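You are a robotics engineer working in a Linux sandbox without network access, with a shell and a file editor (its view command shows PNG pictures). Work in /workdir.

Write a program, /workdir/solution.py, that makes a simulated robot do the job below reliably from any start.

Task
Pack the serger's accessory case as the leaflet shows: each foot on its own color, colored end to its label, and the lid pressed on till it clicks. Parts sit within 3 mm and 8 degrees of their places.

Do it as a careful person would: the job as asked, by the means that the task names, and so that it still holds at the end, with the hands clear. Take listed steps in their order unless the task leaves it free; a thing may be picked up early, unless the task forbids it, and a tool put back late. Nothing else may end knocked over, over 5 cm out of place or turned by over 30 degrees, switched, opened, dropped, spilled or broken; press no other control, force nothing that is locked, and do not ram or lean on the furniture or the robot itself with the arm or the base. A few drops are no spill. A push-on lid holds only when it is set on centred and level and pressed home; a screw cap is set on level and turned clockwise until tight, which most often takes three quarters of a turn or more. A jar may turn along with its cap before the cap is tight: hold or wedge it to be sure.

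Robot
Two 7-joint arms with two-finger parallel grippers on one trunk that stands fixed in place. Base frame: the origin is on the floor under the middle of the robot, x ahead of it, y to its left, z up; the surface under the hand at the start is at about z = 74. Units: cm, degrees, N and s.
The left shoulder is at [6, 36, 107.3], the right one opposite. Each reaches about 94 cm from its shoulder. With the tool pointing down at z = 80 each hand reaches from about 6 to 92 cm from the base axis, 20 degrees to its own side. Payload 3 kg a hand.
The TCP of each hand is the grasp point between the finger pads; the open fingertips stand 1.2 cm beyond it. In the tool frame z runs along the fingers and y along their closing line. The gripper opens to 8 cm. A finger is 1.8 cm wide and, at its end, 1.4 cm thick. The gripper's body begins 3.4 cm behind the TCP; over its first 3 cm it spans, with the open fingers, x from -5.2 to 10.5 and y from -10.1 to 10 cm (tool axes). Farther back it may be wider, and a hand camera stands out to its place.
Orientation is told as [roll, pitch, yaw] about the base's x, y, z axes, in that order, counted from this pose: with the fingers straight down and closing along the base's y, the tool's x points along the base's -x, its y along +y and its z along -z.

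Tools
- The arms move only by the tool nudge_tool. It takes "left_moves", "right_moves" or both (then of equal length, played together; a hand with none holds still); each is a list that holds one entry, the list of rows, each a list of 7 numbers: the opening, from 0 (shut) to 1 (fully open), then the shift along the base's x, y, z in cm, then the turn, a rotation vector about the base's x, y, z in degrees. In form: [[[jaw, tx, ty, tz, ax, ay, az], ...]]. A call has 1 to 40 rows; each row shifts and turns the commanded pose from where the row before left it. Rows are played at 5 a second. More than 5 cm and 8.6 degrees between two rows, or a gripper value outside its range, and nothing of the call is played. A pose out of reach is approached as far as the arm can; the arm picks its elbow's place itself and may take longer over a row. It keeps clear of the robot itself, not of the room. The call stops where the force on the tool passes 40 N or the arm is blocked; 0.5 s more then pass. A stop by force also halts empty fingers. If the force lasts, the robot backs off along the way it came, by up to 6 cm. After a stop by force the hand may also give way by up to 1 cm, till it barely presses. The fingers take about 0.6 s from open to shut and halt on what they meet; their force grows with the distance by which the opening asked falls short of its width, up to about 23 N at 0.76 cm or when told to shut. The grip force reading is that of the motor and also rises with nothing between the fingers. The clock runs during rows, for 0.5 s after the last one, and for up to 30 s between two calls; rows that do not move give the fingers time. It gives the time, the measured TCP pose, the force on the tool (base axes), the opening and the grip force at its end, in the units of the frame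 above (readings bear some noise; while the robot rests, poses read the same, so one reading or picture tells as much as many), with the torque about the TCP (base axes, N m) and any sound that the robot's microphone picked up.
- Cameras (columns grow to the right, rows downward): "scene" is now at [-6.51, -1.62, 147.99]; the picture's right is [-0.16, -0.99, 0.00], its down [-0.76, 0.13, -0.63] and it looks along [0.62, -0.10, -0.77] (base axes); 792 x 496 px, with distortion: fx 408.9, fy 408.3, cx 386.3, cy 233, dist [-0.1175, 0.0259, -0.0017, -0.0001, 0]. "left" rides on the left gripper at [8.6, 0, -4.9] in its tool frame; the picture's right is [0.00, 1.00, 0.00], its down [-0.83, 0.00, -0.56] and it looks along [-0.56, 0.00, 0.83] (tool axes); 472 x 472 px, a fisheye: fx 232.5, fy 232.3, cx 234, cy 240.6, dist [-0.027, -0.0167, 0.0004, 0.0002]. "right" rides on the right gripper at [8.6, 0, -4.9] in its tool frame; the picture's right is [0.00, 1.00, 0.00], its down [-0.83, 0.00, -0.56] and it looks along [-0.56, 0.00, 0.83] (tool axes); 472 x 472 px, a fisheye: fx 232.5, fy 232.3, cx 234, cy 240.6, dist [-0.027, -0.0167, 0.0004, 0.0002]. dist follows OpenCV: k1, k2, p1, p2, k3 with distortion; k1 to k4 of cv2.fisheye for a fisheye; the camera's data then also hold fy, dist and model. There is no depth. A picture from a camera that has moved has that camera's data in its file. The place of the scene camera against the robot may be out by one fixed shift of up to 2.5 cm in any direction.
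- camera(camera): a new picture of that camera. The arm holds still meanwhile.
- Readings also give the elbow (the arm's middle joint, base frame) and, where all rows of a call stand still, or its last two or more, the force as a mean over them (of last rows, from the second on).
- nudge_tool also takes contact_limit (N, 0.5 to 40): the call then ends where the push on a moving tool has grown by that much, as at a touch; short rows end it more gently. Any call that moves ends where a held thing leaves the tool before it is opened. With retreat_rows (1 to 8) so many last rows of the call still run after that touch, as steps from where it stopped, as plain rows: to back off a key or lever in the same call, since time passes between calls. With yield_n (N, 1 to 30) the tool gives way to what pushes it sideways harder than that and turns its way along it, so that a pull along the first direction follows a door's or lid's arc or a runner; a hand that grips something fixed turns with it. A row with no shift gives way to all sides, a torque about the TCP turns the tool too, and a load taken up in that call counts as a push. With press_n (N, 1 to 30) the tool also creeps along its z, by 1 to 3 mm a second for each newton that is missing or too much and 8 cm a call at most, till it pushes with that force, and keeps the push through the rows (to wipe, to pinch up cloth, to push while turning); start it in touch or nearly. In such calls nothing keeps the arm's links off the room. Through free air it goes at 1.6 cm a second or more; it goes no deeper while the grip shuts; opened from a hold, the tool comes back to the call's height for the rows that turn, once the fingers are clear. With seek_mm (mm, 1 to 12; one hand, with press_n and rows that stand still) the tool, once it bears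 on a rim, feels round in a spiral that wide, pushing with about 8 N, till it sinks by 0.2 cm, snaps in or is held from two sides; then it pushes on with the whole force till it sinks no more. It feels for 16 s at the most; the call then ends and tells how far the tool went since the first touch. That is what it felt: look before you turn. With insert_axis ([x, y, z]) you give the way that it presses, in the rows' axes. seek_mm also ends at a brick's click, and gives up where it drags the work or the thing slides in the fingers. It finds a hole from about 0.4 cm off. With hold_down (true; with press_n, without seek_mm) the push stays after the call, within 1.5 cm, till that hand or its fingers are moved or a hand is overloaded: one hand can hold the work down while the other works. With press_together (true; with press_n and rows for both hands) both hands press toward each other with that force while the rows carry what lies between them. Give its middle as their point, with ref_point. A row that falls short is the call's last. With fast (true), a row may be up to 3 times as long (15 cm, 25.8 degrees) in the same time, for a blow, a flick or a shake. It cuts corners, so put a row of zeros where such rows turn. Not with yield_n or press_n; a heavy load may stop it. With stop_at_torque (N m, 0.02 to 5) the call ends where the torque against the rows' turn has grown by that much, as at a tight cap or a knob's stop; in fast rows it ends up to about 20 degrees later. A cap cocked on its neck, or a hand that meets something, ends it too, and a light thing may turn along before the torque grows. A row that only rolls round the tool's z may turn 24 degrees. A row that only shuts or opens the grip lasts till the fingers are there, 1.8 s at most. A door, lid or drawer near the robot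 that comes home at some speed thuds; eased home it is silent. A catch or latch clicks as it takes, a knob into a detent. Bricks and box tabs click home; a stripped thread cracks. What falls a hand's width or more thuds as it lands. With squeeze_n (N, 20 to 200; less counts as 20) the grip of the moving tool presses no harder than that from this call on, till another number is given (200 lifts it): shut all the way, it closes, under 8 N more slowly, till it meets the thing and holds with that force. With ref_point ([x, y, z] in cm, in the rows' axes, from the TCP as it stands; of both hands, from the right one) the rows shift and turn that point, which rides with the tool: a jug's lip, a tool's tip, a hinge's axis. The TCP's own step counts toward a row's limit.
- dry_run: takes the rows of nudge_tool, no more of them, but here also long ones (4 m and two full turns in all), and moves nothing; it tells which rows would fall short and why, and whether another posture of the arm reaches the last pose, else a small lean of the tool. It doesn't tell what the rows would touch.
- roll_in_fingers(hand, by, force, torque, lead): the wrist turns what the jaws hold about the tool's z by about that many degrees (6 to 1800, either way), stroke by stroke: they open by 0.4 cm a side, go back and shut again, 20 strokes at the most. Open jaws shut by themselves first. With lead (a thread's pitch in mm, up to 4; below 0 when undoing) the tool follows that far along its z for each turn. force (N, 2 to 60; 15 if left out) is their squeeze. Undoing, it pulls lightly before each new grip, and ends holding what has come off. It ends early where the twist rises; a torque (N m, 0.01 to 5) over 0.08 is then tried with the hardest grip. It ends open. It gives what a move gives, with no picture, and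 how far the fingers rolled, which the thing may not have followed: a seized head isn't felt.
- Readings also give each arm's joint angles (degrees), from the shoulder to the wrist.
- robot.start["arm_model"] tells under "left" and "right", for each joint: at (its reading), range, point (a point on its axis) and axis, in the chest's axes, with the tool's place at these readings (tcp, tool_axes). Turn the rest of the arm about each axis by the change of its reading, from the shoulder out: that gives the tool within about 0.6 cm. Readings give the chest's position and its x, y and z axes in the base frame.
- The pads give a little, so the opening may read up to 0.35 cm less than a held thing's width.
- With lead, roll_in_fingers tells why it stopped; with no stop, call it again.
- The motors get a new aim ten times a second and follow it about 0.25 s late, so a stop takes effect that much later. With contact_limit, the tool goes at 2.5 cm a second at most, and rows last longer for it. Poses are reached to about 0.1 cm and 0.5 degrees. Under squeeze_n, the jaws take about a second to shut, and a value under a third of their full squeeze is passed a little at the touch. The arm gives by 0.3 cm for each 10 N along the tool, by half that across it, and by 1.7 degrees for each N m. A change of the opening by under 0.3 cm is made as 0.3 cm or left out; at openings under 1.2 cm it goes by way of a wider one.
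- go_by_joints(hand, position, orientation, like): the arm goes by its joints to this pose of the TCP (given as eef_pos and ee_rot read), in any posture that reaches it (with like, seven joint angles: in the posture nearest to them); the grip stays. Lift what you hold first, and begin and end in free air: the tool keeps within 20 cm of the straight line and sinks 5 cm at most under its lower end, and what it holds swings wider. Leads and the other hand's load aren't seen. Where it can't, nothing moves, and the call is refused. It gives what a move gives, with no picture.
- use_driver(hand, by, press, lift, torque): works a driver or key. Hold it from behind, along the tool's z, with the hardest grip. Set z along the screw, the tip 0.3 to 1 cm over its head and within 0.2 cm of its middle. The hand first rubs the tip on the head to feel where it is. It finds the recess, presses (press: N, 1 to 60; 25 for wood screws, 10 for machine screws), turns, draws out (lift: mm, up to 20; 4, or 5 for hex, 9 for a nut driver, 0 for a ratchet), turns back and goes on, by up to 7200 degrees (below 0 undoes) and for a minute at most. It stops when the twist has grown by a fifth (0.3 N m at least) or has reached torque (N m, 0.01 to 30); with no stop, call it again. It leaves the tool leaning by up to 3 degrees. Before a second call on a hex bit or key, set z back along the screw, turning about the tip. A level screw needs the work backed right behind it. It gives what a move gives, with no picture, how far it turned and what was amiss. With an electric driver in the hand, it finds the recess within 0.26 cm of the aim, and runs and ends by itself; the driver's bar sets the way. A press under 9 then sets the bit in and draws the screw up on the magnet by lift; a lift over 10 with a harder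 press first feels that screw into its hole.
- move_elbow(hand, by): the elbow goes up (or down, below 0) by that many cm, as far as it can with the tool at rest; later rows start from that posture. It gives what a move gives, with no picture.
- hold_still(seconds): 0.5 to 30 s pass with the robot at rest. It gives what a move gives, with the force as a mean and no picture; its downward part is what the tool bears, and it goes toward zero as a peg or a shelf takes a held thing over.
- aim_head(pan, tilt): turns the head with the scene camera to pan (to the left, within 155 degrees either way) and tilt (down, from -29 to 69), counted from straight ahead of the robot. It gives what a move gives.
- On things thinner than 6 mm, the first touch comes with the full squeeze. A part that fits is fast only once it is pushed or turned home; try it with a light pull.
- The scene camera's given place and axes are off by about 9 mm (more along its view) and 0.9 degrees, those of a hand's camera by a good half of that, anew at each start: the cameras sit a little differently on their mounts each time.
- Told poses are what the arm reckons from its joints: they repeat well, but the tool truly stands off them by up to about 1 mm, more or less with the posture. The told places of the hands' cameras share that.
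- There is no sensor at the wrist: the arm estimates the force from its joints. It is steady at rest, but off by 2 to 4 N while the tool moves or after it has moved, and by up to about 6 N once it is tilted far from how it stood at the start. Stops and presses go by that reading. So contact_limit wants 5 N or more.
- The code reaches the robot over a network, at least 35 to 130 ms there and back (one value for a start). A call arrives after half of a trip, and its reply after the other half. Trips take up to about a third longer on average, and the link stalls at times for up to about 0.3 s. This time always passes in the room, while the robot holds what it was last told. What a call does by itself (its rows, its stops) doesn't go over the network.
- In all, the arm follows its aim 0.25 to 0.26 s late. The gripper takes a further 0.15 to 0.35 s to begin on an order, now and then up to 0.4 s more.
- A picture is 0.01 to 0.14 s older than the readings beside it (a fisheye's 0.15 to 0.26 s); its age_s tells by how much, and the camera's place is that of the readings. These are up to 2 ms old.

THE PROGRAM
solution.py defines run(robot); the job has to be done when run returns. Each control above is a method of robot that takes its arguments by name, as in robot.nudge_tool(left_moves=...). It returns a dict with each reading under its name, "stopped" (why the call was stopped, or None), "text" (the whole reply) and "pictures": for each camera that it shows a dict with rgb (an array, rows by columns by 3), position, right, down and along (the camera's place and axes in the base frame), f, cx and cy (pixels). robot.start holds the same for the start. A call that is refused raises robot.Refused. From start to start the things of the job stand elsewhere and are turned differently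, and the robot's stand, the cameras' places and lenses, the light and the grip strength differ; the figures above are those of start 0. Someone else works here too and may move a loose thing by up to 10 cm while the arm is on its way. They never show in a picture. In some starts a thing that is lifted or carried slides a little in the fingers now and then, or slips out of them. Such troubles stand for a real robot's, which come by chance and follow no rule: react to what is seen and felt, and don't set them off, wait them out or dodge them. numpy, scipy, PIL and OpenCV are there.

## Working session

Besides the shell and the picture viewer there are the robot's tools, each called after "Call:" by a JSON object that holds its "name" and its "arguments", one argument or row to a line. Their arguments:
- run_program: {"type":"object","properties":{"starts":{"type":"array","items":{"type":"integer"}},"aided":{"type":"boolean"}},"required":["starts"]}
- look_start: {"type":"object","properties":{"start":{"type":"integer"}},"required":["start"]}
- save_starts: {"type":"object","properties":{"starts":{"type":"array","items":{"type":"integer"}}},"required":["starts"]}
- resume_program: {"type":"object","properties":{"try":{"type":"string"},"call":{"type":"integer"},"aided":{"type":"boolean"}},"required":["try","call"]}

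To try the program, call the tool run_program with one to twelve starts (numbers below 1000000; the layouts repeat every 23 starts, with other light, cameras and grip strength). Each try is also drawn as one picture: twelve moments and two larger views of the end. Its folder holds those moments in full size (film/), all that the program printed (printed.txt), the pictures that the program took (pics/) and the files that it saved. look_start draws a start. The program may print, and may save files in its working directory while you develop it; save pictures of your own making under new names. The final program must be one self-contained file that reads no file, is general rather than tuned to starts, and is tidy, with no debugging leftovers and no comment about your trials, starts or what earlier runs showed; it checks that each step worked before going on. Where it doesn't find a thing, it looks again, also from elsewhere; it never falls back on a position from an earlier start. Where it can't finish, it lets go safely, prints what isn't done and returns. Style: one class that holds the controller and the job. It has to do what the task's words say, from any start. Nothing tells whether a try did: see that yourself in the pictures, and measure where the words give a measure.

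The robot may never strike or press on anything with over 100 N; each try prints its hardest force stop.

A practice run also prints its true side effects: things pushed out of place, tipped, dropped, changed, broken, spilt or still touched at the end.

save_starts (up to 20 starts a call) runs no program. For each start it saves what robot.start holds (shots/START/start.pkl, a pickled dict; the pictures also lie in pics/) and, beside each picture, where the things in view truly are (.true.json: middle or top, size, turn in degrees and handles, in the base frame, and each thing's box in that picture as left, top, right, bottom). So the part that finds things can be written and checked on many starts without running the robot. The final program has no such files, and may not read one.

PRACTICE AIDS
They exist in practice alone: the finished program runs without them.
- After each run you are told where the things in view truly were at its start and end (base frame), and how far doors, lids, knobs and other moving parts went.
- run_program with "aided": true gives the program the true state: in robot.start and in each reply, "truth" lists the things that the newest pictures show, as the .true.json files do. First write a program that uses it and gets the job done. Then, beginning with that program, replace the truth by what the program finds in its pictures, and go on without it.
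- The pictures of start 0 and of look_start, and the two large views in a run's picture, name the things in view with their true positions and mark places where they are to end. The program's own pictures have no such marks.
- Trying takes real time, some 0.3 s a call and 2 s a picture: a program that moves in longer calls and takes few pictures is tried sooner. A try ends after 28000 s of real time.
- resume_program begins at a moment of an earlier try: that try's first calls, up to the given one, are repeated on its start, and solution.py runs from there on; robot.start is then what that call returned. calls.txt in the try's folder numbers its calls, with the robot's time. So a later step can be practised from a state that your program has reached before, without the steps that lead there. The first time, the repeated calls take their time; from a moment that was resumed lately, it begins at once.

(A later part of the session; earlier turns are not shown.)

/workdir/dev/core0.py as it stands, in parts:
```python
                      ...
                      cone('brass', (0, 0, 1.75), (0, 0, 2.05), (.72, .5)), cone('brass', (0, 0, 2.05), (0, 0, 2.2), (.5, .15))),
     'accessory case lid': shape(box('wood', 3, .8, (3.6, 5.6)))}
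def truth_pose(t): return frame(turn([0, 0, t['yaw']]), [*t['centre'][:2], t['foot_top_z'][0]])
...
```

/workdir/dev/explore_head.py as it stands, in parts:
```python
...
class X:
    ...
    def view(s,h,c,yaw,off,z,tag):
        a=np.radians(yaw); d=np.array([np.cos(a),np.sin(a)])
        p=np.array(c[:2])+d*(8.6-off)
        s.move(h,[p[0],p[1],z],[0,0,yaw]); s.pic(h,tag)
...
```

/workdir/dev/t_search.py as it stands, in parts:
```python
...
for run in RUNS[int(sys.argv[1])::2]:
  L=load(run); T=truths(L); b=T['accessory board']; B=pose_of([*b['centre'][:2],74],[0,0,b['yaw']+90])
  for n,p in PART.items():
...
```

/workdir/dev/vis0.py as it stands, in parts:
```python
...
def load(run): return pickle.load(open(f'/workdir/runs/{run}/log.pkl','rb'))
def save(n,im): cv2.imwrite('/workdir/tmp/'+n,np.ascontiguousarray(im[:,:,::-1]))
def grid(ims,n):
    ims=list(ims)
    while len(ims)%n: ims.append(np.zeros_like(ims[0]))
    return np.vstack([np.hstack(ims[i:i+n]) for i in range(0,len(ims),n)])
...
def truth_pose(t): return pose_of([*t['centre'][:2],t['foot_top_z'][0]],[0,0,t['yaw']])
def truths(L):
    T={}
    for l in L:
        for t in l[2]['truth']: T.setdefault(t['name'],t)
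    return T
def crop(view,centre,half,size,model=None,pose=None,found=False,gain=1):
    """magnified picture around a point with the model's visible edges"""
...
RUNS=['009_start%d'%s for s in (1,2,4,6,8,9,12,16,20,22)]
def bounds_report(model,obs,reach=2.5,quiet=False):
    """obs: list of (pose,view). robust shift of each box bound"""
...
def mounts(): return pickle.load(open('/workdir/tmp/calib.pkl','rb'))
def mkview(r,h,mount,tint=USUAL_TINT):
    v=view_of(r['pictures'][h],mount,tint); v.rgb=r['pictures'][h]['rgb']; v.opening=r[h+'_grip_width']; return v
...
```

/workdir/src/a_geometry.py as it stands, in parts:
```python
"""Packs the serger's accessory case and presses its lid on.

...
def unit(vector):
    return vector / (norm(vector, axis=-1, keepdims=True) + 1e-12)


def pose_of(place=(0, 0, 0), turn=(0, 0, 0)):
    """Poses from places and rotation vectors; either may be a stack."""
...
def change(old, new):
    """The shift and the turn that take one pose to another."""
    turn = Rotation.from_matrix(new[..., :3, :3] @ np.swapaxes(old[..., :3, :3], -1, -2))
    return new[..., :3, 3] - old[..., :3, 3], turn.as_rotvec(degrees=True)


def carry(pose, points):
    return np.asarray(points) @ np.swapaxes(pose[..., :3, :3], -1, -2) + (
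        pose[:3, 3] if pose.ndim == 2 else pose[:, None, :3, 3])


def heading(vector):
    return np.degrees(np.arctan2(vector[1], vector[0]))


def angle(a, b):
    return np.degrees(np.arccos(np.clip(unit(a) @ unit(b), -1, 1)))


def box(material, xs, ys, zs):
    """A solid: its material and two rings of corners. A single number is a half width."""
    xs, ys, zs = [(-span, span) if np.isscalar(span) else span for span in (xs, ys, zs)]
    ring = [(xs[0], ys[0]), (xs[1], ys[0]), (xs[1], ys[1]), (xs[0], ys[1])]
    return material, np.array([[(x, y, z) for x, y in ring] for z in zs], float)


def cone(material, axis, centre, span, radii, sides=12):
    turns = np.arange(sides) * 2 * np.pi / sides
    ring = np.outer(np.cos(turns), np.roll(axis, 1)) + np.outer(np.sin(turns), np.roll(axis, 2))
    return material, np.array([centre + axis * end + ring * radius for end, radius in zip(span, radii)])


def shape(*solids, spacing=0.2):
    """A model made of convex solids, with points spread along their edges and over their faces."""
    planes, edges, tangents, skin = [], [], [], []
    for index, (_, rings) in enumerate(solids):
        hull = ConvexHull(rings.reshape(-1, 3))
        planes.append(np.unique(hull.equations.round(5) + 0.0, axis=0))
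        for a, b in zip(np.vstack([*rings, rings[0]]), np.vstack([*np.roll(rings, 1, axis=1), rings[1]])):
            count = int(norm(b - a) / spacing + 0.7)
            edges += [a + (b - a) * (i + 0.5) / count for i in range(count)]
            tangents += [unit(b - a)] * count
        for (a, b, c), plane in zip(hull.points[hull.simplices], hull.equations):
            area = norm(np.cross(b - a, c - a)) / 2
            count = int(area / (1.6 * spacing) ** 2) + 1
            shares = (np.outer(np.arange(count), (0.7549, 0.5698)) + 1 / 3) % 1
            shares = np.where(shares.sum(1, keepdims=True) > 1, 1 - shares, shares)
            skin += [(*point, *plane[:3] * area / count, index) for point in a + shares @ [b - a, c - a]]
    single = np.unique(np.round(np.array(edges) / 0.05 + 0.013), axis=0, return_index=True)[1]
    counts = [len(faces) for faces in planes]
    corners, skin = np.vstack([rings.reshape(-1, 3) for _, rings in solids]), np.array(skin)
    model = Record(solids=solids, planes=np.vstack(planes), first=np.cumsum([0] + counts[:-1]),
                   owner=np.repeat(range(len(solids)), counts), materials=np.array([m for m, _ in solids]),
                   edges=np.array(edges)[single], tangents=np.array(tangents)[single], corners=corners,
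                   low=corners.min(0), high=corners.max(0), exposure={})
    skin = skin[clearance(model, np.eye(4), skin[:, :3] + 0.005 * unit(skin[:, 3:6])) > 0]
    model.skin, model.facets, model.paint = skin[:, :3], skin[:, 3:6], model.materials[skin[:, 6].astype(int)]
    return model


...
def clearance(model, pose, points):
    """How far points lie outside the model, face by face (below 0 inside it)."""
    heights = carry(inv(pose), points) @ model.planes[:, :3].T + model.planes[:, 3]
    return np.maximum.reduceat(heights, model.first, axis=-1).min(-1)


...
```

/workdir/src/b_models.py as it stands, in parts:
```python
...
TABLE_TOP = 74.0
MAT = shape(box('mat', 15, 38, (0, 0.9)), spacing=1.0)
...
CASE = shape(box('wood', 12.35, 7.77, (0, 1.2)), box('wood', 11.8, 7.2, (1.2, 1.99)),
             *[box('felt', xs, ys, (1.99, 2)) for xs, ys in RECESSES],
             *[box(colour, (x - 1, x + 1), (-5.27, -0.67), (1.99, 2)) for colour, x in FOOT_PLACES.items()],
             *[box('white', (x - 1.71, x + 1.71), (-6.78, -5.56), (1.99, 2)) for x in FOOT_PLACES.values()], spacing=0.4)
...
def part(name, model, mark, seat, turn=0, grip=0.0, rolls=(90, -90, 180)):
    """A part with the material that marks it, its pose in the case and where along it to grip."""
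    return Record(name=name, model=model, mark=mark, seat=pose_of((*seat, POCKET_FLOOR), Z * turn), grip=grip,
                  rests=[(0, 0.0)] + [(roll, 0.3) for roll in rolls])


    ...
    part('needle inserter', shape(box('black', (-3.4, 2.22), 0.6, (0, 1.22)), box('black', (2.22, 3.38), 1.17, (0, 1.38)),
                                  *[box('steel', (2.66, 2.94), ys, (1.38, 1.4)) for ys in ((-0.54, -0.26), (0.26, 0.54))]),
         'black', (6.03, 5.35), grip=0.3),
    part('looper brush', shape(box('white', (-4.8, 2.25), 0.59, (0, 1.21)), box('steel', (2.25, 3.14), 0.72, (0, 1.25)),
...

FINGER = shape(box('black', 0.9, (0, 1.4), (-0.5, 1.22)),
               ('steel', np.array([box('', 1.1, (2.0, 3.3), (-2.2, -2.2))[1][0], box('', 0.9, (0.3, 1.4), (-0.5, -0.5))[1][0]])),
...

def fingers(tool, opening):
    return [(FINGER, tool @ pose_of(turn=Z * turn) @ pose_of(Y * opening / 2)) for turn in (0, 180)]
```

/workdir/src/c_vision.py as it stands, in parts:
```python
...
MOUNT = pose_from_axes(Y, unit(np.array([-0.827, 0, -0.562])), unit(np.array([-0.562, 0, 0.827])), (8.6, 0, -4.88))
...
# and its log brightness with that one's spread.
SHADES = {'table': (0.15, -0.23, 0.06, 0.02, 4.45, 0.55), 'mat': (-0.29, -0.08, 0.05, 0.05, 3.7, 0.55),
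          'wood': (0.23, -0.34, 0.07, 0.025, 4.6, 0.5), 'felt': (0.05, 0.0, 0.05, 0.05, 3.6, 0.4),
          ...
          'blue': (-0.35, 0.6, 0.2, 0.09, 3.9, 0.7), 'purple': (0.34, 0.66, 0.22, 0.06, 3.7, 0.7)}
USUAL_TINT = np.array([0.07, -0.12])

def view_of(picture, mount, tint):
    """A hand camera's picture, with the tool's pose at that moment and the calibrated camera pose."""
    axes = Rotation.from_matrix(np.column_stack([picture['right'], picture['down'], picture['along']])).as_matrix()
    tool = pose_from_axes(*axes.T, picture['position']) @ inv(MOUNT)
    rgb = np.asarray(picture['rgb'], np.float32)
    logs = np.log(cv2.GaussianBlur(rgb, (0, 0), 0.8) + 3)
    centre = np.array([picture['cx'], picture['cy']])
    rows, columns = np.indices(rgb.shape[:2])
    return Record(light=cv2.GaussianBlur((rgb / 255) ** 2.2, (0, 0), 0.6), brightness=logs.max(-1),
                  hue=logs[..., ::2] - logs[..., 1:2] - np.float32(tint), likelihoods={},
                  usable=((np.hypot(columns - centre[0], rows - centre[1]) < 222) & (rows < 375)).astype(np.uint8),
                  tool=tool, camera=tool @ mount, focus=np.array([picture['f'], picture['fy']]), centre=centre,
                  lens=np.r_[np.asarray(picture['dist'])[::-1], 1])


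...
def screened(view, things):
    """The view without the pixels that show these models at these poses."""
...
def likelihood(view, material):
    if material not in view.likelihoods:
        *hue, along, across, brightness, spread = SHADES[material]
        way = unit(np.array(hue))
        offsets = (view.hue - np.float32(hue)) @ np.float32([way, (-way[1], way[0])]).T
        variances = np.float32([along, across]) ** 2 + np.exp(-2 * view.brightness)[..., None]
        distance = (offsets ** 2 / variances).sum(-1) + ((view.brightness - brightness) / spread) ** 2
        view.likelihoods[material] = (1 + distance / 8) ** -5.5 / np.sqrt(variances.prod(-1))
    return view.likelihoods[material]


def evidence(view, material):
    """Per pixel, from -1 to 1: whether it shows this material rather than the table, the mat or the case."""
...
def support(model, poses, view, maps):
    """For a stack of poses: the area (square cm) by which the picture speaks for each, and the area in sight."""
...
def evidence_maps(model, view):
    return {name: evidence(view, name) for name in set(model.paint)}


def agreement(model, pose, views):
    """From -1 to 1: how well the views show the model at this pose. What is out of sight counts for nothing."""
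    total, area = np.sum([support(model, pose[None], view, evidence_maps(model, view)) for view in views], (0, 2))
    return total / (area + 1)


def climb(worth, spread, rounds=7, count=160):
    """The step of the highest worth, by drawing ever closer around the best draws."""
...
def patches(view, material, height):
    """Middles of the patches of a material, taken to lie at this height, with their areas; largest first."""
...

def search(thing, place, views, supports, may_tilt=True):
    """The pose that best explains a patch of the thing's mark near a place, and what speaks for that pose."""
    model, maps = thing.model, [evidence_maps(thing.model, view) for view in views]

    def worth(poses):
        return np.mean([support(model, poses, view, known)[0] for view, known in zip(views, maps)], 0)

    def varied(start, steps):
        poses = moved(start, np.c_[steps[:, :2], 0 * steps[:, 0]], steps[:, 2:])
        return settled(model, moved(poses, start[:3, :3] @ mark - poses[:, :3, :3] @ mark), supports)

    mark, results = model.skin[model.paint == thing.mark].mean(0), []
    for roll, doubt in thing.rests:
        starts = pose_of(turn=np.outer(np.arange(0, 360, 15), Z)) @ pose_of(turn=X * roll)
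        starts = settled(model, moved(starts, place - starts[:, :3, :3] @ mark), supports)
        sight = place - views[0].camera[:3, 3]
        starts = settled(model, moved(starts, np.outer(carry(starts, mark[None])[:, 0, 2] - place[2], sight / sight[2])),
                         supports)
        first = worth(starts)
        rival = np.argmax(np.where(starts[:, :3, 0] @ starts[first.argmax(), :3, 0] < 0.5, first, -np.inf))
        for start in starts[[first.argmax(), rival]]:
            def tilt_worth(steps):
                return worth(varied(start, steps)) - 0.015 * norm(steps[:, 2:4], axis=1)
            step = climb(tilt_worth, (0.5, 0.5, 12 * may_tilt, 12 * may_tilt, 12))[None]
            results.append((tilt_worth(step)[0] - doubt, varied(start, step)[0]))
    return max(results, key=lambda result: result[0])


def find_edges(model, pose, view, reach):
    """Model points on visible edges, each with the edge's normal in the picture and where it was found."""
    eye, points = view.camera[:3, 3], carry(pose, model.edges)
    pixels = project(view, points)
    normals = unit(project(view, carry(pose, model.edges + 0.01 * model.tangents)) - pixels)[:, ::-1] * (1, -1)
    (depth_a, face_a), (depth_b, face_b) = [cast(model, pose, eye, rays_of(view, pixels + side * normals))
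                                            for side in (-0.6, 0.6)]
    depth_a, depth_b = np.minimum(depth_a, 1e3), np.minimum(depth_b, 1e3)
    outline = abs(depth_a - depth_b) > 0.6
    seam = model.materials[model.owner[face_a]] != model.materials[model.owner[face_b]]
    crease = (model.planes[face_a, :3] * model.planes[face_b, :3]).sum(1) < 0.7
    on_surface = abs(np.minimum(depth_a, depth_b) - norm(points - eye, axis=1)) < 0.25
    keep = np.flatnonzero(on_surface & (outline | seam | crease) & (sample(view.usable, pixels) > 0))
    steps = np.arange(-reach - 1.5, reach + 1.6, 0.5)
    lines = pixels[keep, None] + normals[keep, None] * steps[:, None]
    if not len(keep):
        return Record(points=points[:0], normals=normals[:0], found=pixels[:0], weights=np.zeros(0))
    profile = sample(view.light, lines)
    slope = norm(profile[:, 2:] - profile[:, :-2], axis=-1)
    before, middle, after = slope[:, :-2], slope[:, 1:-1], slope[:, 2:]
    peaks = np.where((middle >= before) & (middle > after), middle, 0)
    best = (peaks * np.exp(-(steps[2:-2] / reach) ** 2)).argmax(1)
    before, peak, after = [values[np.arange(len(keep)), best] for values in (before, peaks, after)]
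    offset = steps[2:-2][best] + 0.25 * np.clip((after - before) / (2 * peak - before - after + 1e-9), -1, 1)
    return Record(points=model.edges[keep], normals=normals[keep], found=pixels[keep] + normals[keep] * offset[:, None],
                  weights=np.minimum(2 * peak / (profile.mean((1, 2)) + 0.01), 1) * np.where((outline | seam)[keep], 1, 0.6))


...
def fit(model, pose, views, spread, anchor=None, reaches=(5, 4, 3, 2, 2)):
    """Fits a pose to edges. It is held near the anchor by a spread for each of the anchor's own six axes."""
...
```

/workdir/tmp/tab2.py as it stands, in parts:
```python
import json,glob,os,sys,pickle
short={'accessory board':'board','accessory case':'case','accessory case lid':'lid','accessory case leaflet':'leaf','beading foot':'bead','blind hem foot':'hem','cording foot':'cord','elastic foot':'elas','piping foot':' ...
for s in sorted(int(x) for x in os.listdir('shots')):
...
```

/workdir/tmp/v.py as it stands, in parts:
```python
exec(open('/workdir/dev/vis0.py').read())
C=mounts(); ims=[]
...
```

View /workdir/tmp/a.png

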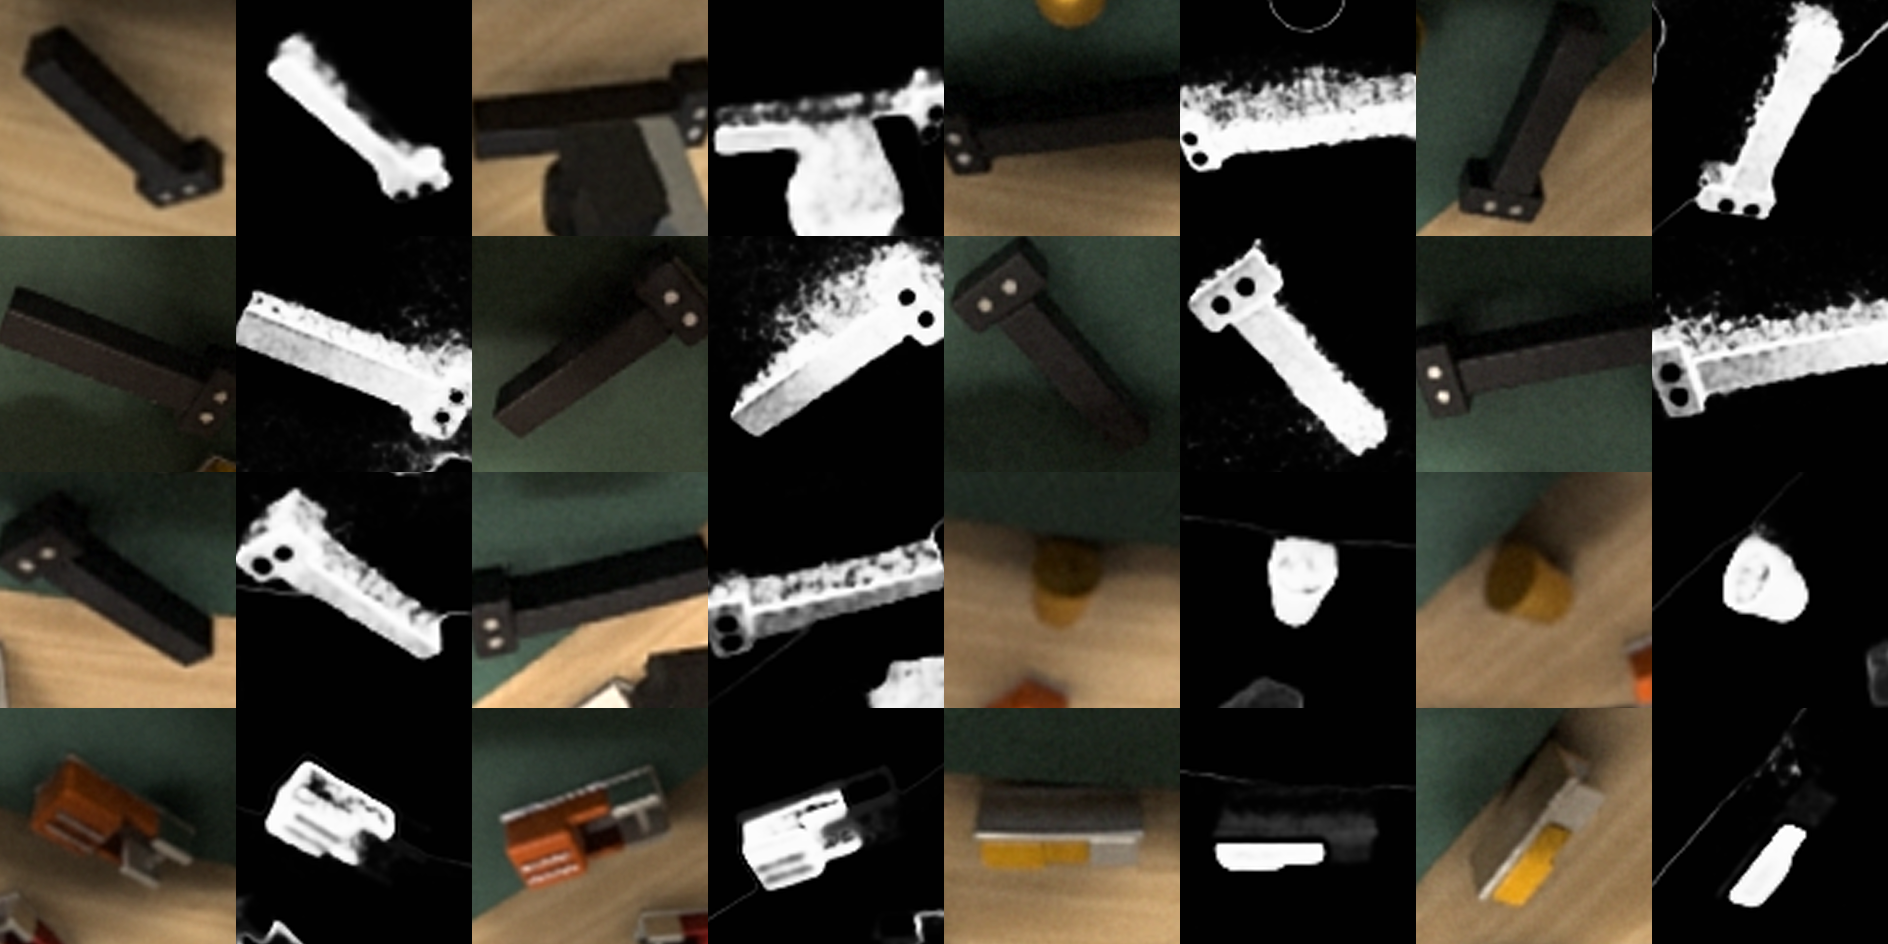

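```bash
cd /workdir; python3 - <<'E'
s=open('src/c_vision.py').read()
i=s.index('SHADES ='); j=s.index('USUAL_TINT')
s=s[:i]+'''SHADES = {'table': (0.16, -0.24, 0.06, 0.02, 4.5, 0.45), 'mat': (-0.3, -0.09, 0.05, 0.05, 3.6, 0.6),
          'wood': (0.23, -0.34, 0.07, 0.025, 4.7, 0.45), 'felt': (0.05, 0.0, 0.05, 0.05, 3.6, 0.45),
          'white': (0.0, -0.01, 0.04, 0.04, 4.6, 0.45), 'steel': (0.0, -0.03, 0.09, 0.08, 4.3, 0.55),
          'black': (0.02, -0.03, 0.12, 0.07, 2.8, 0.5), 'cream': (0.1, -0.42, 0.08, 0.03, 4.4, 0.55),
          'brass': (0.27, -1.1, 0.27, 0.13, 4.1, 0.7), 'pink': (0.54, 0.23, 0.06, 0.04, 4.5, 0.6),
          'red': (1.05, -0.06, 0.3, 0.09, 4.2, 0.8), 'orange': (0.67, -0.73, 0.26, 0.13, 4.3, 0.8),
          'yellow': (0.29, -1.27, 0.38, 0.09, 4.3, 0.7), 'green': (-0.7, -0.64, 0.26, 0.09, 3.6, 0.8),
          'blue': (-0.38, 0.62, 0.21, 0.09, 3.9, 0.8), 'purple': (0.35, 0.69, 0.23, 0.06, 3.7, 0.8)}
'''+s[j:]
s=s.replace("logs = np.log(cv2.GaussianBlur(rgb, (0, 0), 0.8) + 3)","logs = np.log(cv2.GaussianBlur(rgb, (0, 0), 0.8) / np.exp(np.float32([tint[0], 0, tint[1]])) + 1.5)")
s=s.replace(" - np.float32(tint), likelihoods",", likelihoods")
s=s.replace("""        distance = (offsets ** 2 / variances).sum(-1) + ((view.brightness - brightness) / spread) ** 2
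        view.likelihoods[material] = (1 + distance / 8) ** -5.5 / np.sqrt(variances.prod(-1))
""","""        view.likelihoods[material] = ((1 + (offsets ** 2 / variances).sum(-1) / 8) ** -5 / np.sqrt(variances.prod(-1))
                                      * np.exp(-((view.brightness - brightness) / spread) ** 2 / 2))
""")
s=s.replace("step = climb(tilt_worth, (0.5, 0.5, 12 * may_tilt, 12 * may_tilt, 12))[None]","step = climb(tilt_worth, (slack, slack, thing.tilt, thing.tilt, 12))[None]")
s=s.replace("def search(thing, place, views, supports, may_tilt=True):","def search(thing, place, views, supports):")
s=s.replace("mark, results = model.skin[model.paint == thing.mark].mean(0), []","mark, slack, results = model.skin[model.paint == thing.mark].mean(0), 0.3 + 0.08 * model.high[0], []")
s=s.replace("def find_edges(",'''def find_mat(views, near):
    maps = [evidence_maps(MAT, view) for view in views]

    def placed(steps):
        return pose_of(np.r_[near[:2], TABLE_TOP] + steps * (1, 1, 0), steps * Z)

    step = climb(lambda steps: sum(support(MAT, placed(steps), view, known)[0] for view, known in zip(views, maps)),
                 (8, 8, 5), rounds=9, count=64)
    return fit(MAT, placed(step), views, ON_GROUND, reaches=(8, 5, 3, 2))


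def find_leaflet(views, mat):
    """The leaflet's pose, from the white foot of its front page with bare table round it; None if there is none."""
    maps = [{'white': white, 'bare': -white} for white in (evidence(view, 'white') for view in views)]

    def placed(steps):
        return mat @ pose_of(X * (MAT.high[0] + 5) + steps * (1, 1, 0), steps * Z)

    def counted(steps):
        return sum(np.array(support(LEAFLET_FOOT, placed(steps), view, known)) for view, known in zip(views, maps))

    step = climb(lambda steps: counted(steps)[0], (3, 12, 4), rounds=10)
    total, area = counted(step[None])[:, 0]
    print('leaflet agreement', total / area)
    return fit(LEAFLET, placed(step), views, ON_GROUND, reaches=(5, 3, 2)) if total > 0.5 * area else None


def find_edges(''')
s=s.replace("USUAL_TINT =","ON_GROUND = (0.5, 0.5, 0.02, 0.1, 0.1, 4)\nUSUAL_TINT =")
open('src/c_vision.py','w').write(s)

s=open('src/a_geometry.py').read()
s=s.replace("    skin = skin[clearance(model, np.eye(4), skin[:, :3] + 0.005 * unit(skin[:, 3:6])) > 0]\n","    outside = clearance(model, np.eye(4), skin[:, :3] + 0.005 * unit(skin[:, 3:6])) > 0\n    skin = skin[outside & (model.materials[skin[:, 6].astype(int)] != 'clear')]\n")
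s=s.replace('''def cone(''','''def slab(material, *ends):
    """A solid between two level rectangles, each given as (xs, ys, z)."""
    return material, np.array([box(material, xs, ys, (z, z))[1][0] for xs, ys, z in ends])


def cone(''')
open('src/a_geometry.py','w').write(s)

s=open('src/b_models.py').read()
s=s.replace("Z * turn), grip=grip,\n","Z * turn), grip=grip, tilt=12,\n")
s=s.replace("box('steel', (2.66, 2.94), ys","box('white', (2.66, 2.94), ys").replace("grip=0.3),","grip=0.3, rolls=(90,)),")
i=s.index('FINGER =');j=s.index('\n\ndef fingers')
s=s[:i]+'''FINGER = shape(box('black', 0.9, (0, 1.4), (-0.5, 1.22)), slab('steel', (1.1, (2.0, 3.3), -2.2), (0.9, (0.3, 1.4), -0.5)),
               box('steel', 1.1, (1.6, 3.3), (-3.4, -2.2)), spacing=0.4)
LID = Record(name='lid', mark='wood', rests=[(0, 0.0)], tilt=2,
             model=shape(box('clear', 12.15, 7.55, (0, 3.6)), box('wood', 3, 0.8, (3.6, 5.6)), spacing=0.25))
EMPTY_CASE = Record(name='case', model=CASE, mark='purple', rests=[(0, 0.0)], tilt=0)
LEAFLET = shape(slab('white', ((0, 19.3), 21, 0), ((9.5, 9.8), 21, 26.5)), spacing=1.0)
LEAFLET_FOOT = shape(slab('white', ((0, 0.1), 21, 0), ((1.1, 1.2), 21, 3)), box('bare', (-2.5, 0), 24, (-0.01, 0)),
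                     box('bare', (0, 5), (-25, -22), (-0.01, 0)), box('bare', (0, 5), (22, 25), (-0.01, 0)), spacing=0.6)
'''+s[j:]
open('src/b_models.py','w').write(s)
E
cat > dev/t_scene.py <<'E'
exec(open('/workdir/dev/vis0.py').read())
C=mounts(); ims=[]; lobs=[]; fobs=[]
for run in RUNS:
  L=load(run); T=truths(L); b=T['accessory board']; B=pose_of([*b['centre'][:2],74],[0,0,b['yaw']+90])
  print(run)
  for tag,h,r in L[:2]:
    v=mkview(r,h,MOUNT); v=screened(v,fingers(v.tool,8)); t=time.time()
    for pl,a in patches(v,'purple',76.6)[:2]:
        w,P=search(EMPTY_CASE,pl,[v],[(MAT,pose_of([*pl[:2],74]))])
        print('  case',h,'area %.1f w %.0f ag %.2f'%(a,w,agreement(CASE,P,[v])),np.r_[change(truth_pose(T['accessory case']),P)][[0,1,5]].round(1),round(time.time()-t,1))
  V=[mkview(r,h,C[run,h][0],C[run,h][2]) for tag,h,r in L if tag in('survey','over')]; V=[screened(v,fingers(v.tool,8)) for v in V]
  t=time.time(); M=find_mat(V,np.array(T['accessory case']['centre'])); print('  mat',np.r_[change(B,M)][[0,1,5]],round(time.time()-t,1))
  t=time.time(); F=find_leaflet(V,M); lf=T.get('accessory case leaflet'); print('  leaflet',carry(F,[9.65,0,0]),heading(F[:3,0]),lf and (lf['centre'],lf['yaw']+90),round(time.time()-t,1))
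  fobs+=[(F,v) for v in V]
  Vl=[mkview(r,h,C[run,h][0],C[run,h][2]) for tag,h,r in L if tag=='accessory case lid']; Vl=[screened(v,fingers(v.tool,8)+[(CASE,C[run,'left'][1])]) for v in Vl]
  for pl,a in patches(Vl[0],'wood',80)[:2]:
    if a<2: continue
    w,P=search(LID,pl,Vl,[(MAT,M)]); P=fit(LID.model,P,Vl,[.5,.5,.1,2,2,4]); d=np.r_[change(truth_pose(T['accessory case lid']),P)]
    print('  lid area %.1f w %.1f ag %.2f'%(a,w,agreement(LID.model,P,Vl)),carry(P,[0,0,2.8])-T['accessory case lid']['centre'],(heading(P[:3,0])-T['accessory case lid']['yaw']+90)%180-90,angle(P[:3,2],Z))
    if w>5: lobs+=[(P,v) for v in Vl]
  if len(ims)<6: ims+=[crop(Vl[0],P[:3,3]+[0,0,3],200,620,LID.model,P),crop(V[5],F[:3,3],150,620,LEAFLET,F)]
bounds_report(LID.model,lobs)
save('a.png',grid(ims,3))
E
python3 dev/t_scene.py
```

```text
009_start1
  case left area 5.2 w -171 ag -0.56 [-3.3  6.  41.9] 1.1
  case left area 4.0 w 79 ag 0.28 [-0.1 -1.3 -0.2] 1.9
  case right area 6.2 w -114 ag -0.87 [ -21.8   25.3 -117.4] 1.0
  case right area 4.9 w 79 ag 0.24 [-0.9  0.2  0.1] 1.8
  mat [ 0.015 -0.076  0.025] 1.4
leaflet agreement 0.8352378291448752
  leaflet [ 94.527 -18.766  73.95 ] -2.2159150102055936 ([93.9, -18.5, 87.3], -2.0) 1.3
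  lid area 8.1 w 5.6 ag 0.43 [ 0.173 -0.25  -0.044] -0.34877356745741395 3.6661588709944826
009_start2
  case left area 5.4 w -191 ag -0.83 [ 11.   37.2 -39.7] 1.0
  case left area 3.8 w 56 ag 0.18 [-0.7  0.  -0.8] 1.9
  case right area 4.6 w 50 ag 0.17 [-0.3 -0.6 -0.4] 1.0
  case right area 0.3 w -67 ag -0.26 [ 0.1 10.6 -0.8] 1.8
  mat [-0.268 -0.006 -0.505] 1.4
leaflet agreement 0.8553838903299738
  leaflet [94.579  3.036 73.974] 1.2440765304831451 ([94.2, 3.5, 87.3], 2.0) 1.3
  lid area 7.8 w 5.2 ag 0.35 [-0.097 -0.137 -0.068] -0.09159731540964344 1.5688847860755506
009_start4
  case left area 47.4 w -19 ag -0.18 [-50.1  29.8 112.5] 1.0
  case left area 5.4 w -143 ag -0.85 [  20.4   12.3 -123.5] 1.9
  case right area 38.7 w -18 ag -0.38 [-51.7   0.8  93.6] 1.0
  case right area 4.9 w 46 ag 0.17 [-0.2 -1.2  1.3] 1.8
  mat [ 0.003 -0.122  0.471] 1.4
leaflet agreement 0.9040572268119617
  leaflet [105.843 -12.389  73.933] 0.39081595764314697 ([104.9, -12.2, 87.3], 0.0) 1.3
  lid area 10.2 w 5.6 ag 0.49 [ 0.145 -0.186 -0.357] -0.14962013480894143 0.5104949541638676
009_start6
  case left area 4.3 w -222 ag -0.86 [-24.6  42.2 -18.5] 1.0
  case left area 3.5 w 41 ag 0.13 [-0.8  0.1 -2.1] 1.8
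  case right area 3.8 w 107 ag 0.35 [0.1 0.2 1. ] 1.0
  case right area 0.8 w -55 ag -0.17 [ -0.   -0.2 179.3] 1.8
  mat [-0.026  0.131  0.071] 1.3
leaflet agreement 0.7182987726083874
  leaflet [94.276 -3.88  73.909] 0.2187549008030722 ([93.7, -4.0, 87.3], 0.0) 1.3
  lid area 10.7 w 6.3 ag 0.44 [ 0.125  0.14  -0.345] -0.8177511454530446 2.065271282502836
009_start8
  case left area 4.1 w -195 ag -0.84 [-24.2  42.2  64.1] 1.0
  case left area 4.0 w 72 ag 0.23 [-0.1  0.6 -0.3] 1.9
  case right area 4.9 w 122 ag 0.41 [-0.3  0.2  0.5] 1.0
  case right area 0.4 w -4 ag -0.40 [-32.6  16.   70.3] 1.9
  mat [ 0.026  0.04  -0.164] 1.4
leaflet agreement 0.8961969742175326
  leaflet [95.124 -3.204 73.976] 1.1556523193190205 ([94.3, -3.3, 87.3], 1.0) 1.3
  lid area 10.8 w 5.9 ag 0.43 [ 0.034 -0.197 -0.216] -0.13314170180828455 0.936705046149503
009_start9
  case left area 5.1 w -172 ag -0.89 [-33.2  34.5 108.3] 1.0
  case left area 3.7 w 33 ag 0.11 [ 1.  -0.2  0. ] 1.8
  case right area 6.2 w 40 ag 0.13 [-0.2 -1.  -0.7] 0.9
  case right area 5.9 w -23 ag -0.59 [  31.5  -49.  -101.3] 1.8
  mat [-0.05  -0.08  -0.094] 1.4
leaflet agreement 0.8948548646387449
  leaflet [ 95.296 -11.049  73.952] 0.6309602543558822 ([94.6, -11.0, 87.3], 0.0) 1.3
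  lid area 8.0 w 4.8 ag 0.38 [ 0.117 -0.176 -0.093] -0.1534304138032212 2.7964909990048987
009_start12
  case left area 2.9 w 101 ag 0.37 [ 0.3 -0.2  0.8] 1.0
  case left area 2.1 w -5 ag -0.06 [  23.4   43.7 -133.8] 1.9
  case right area 14.1 w 8 ag 0.11 [-48.6  -9.3 -87.3] 1.0
  case right area 9.6 w -41 ag -0.37 [-48.5 -16.5 -82.8] 1.9
  mat [ 0.016  0.208 -0.013] 1.5
leaflet agreement 0.7882388269300786
  leaflet [104.937  -7.104  73.95 ] 1.164298069183481 ([104.0, -7.2, 87.3], 1.0) 1.3
  lid area 10.6 w 6.1 ag 0.44 [ 0.178  0.111 -0.234] 0.4103524952810176 1.586265184696789
009_start16
  case left area 4.2 w -176 ag -0.79 [-32.3  39.6  87.5] 1.0
  case left area 3.1 w -201 ag -0.77 [ 10.5  42.8 -11.6] 1.9
  case right area 4.7 w 138 ag 0.43 [-0.2 -0.   0.2] 1.0
  case right area 0.2 w -48 ag -0.16 [-1.9 11.  -2.1] 1.8
  mat [0.099 0.185 0.242] 1.4
leaflet agreement 0.8501187544634865
  leaflet [ 94.924 -13.585  73.93 ] 2.1681125639907193 ([94.3, -13.8, 87.3], 2.0) 1.3
  lid area 8.1 w 5.9 ag 0.46 [ 0.357 -0.037 -0.063] 0.5570714599172533 2.7399870529029524
009_start20
  case left area 5.4 w 45 ag 0.14 [ 0.3 -0.6  0.8] 1.0
  case left area 4.5 w -159 ag -0.68 [ 30.1  20.8 -47.9] 1.9
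  case right area 5.2 w 46 ag 0.16 [ 0.  -0.4  0.3] 1.0
  case right area 5.0 w -62 ag -0.73 [ 30.4   9.3 -76. ] 1.9
  mat [-0.102  0.084  0.066] 1.4
leaflet agreement 0.8927881474360947
  leaflet [95.066 -3.004 73.893] -0.9724464072005711 ([94.5, -3.1, 87.3], -1.0) 1.3
  lid area 10.5 w 4.7 ag 0.33 [-0.141 -0.108 -0.189] -0.6112401853221741 1.2859505167075793
009_start22
  case left area 4.9 w 109 ag 0.35 [ 0.2 -0.6 -0. ] 1.1
  case left area 0.5 w -177 ag -0.84 [ 13.8  44.3 -66. ] 2.0
  case right area 4.6 w 25 ag 0.08 [ 0.2 -0.9  0.5] 1.0
  case right area 0.6 w -58 ag -0.79 [ 24.4   1.9 -63.2] 1.9
  mat [-0.056 -0.075  0.005] 1.4
leaflet agreement 0.8549761838859675
  leaflet [94.813  1.919 73.929] 0.6746023482216367 ([94.0, 1.8, 87.3], 0.0) 1.3
  lid area 10.1 w 5.2 ag 0.40 [-0.064 -0.141 -0.057] 0.2591600185488119 7.210867344693413
clear   -12.15 (-12.15)  12.15 ( 12.15)  -7.55 ( -7.55)   7.55 (  7.54)   0.00 (  --- )   3.60 (  3.60)
wood     -3.00 ( -2.95)   3.00 (  2.89)  -0.80 ( -0.78)   0.80 (  0.78)   3.60 (  3.62)   5.60 (  5.58)
```

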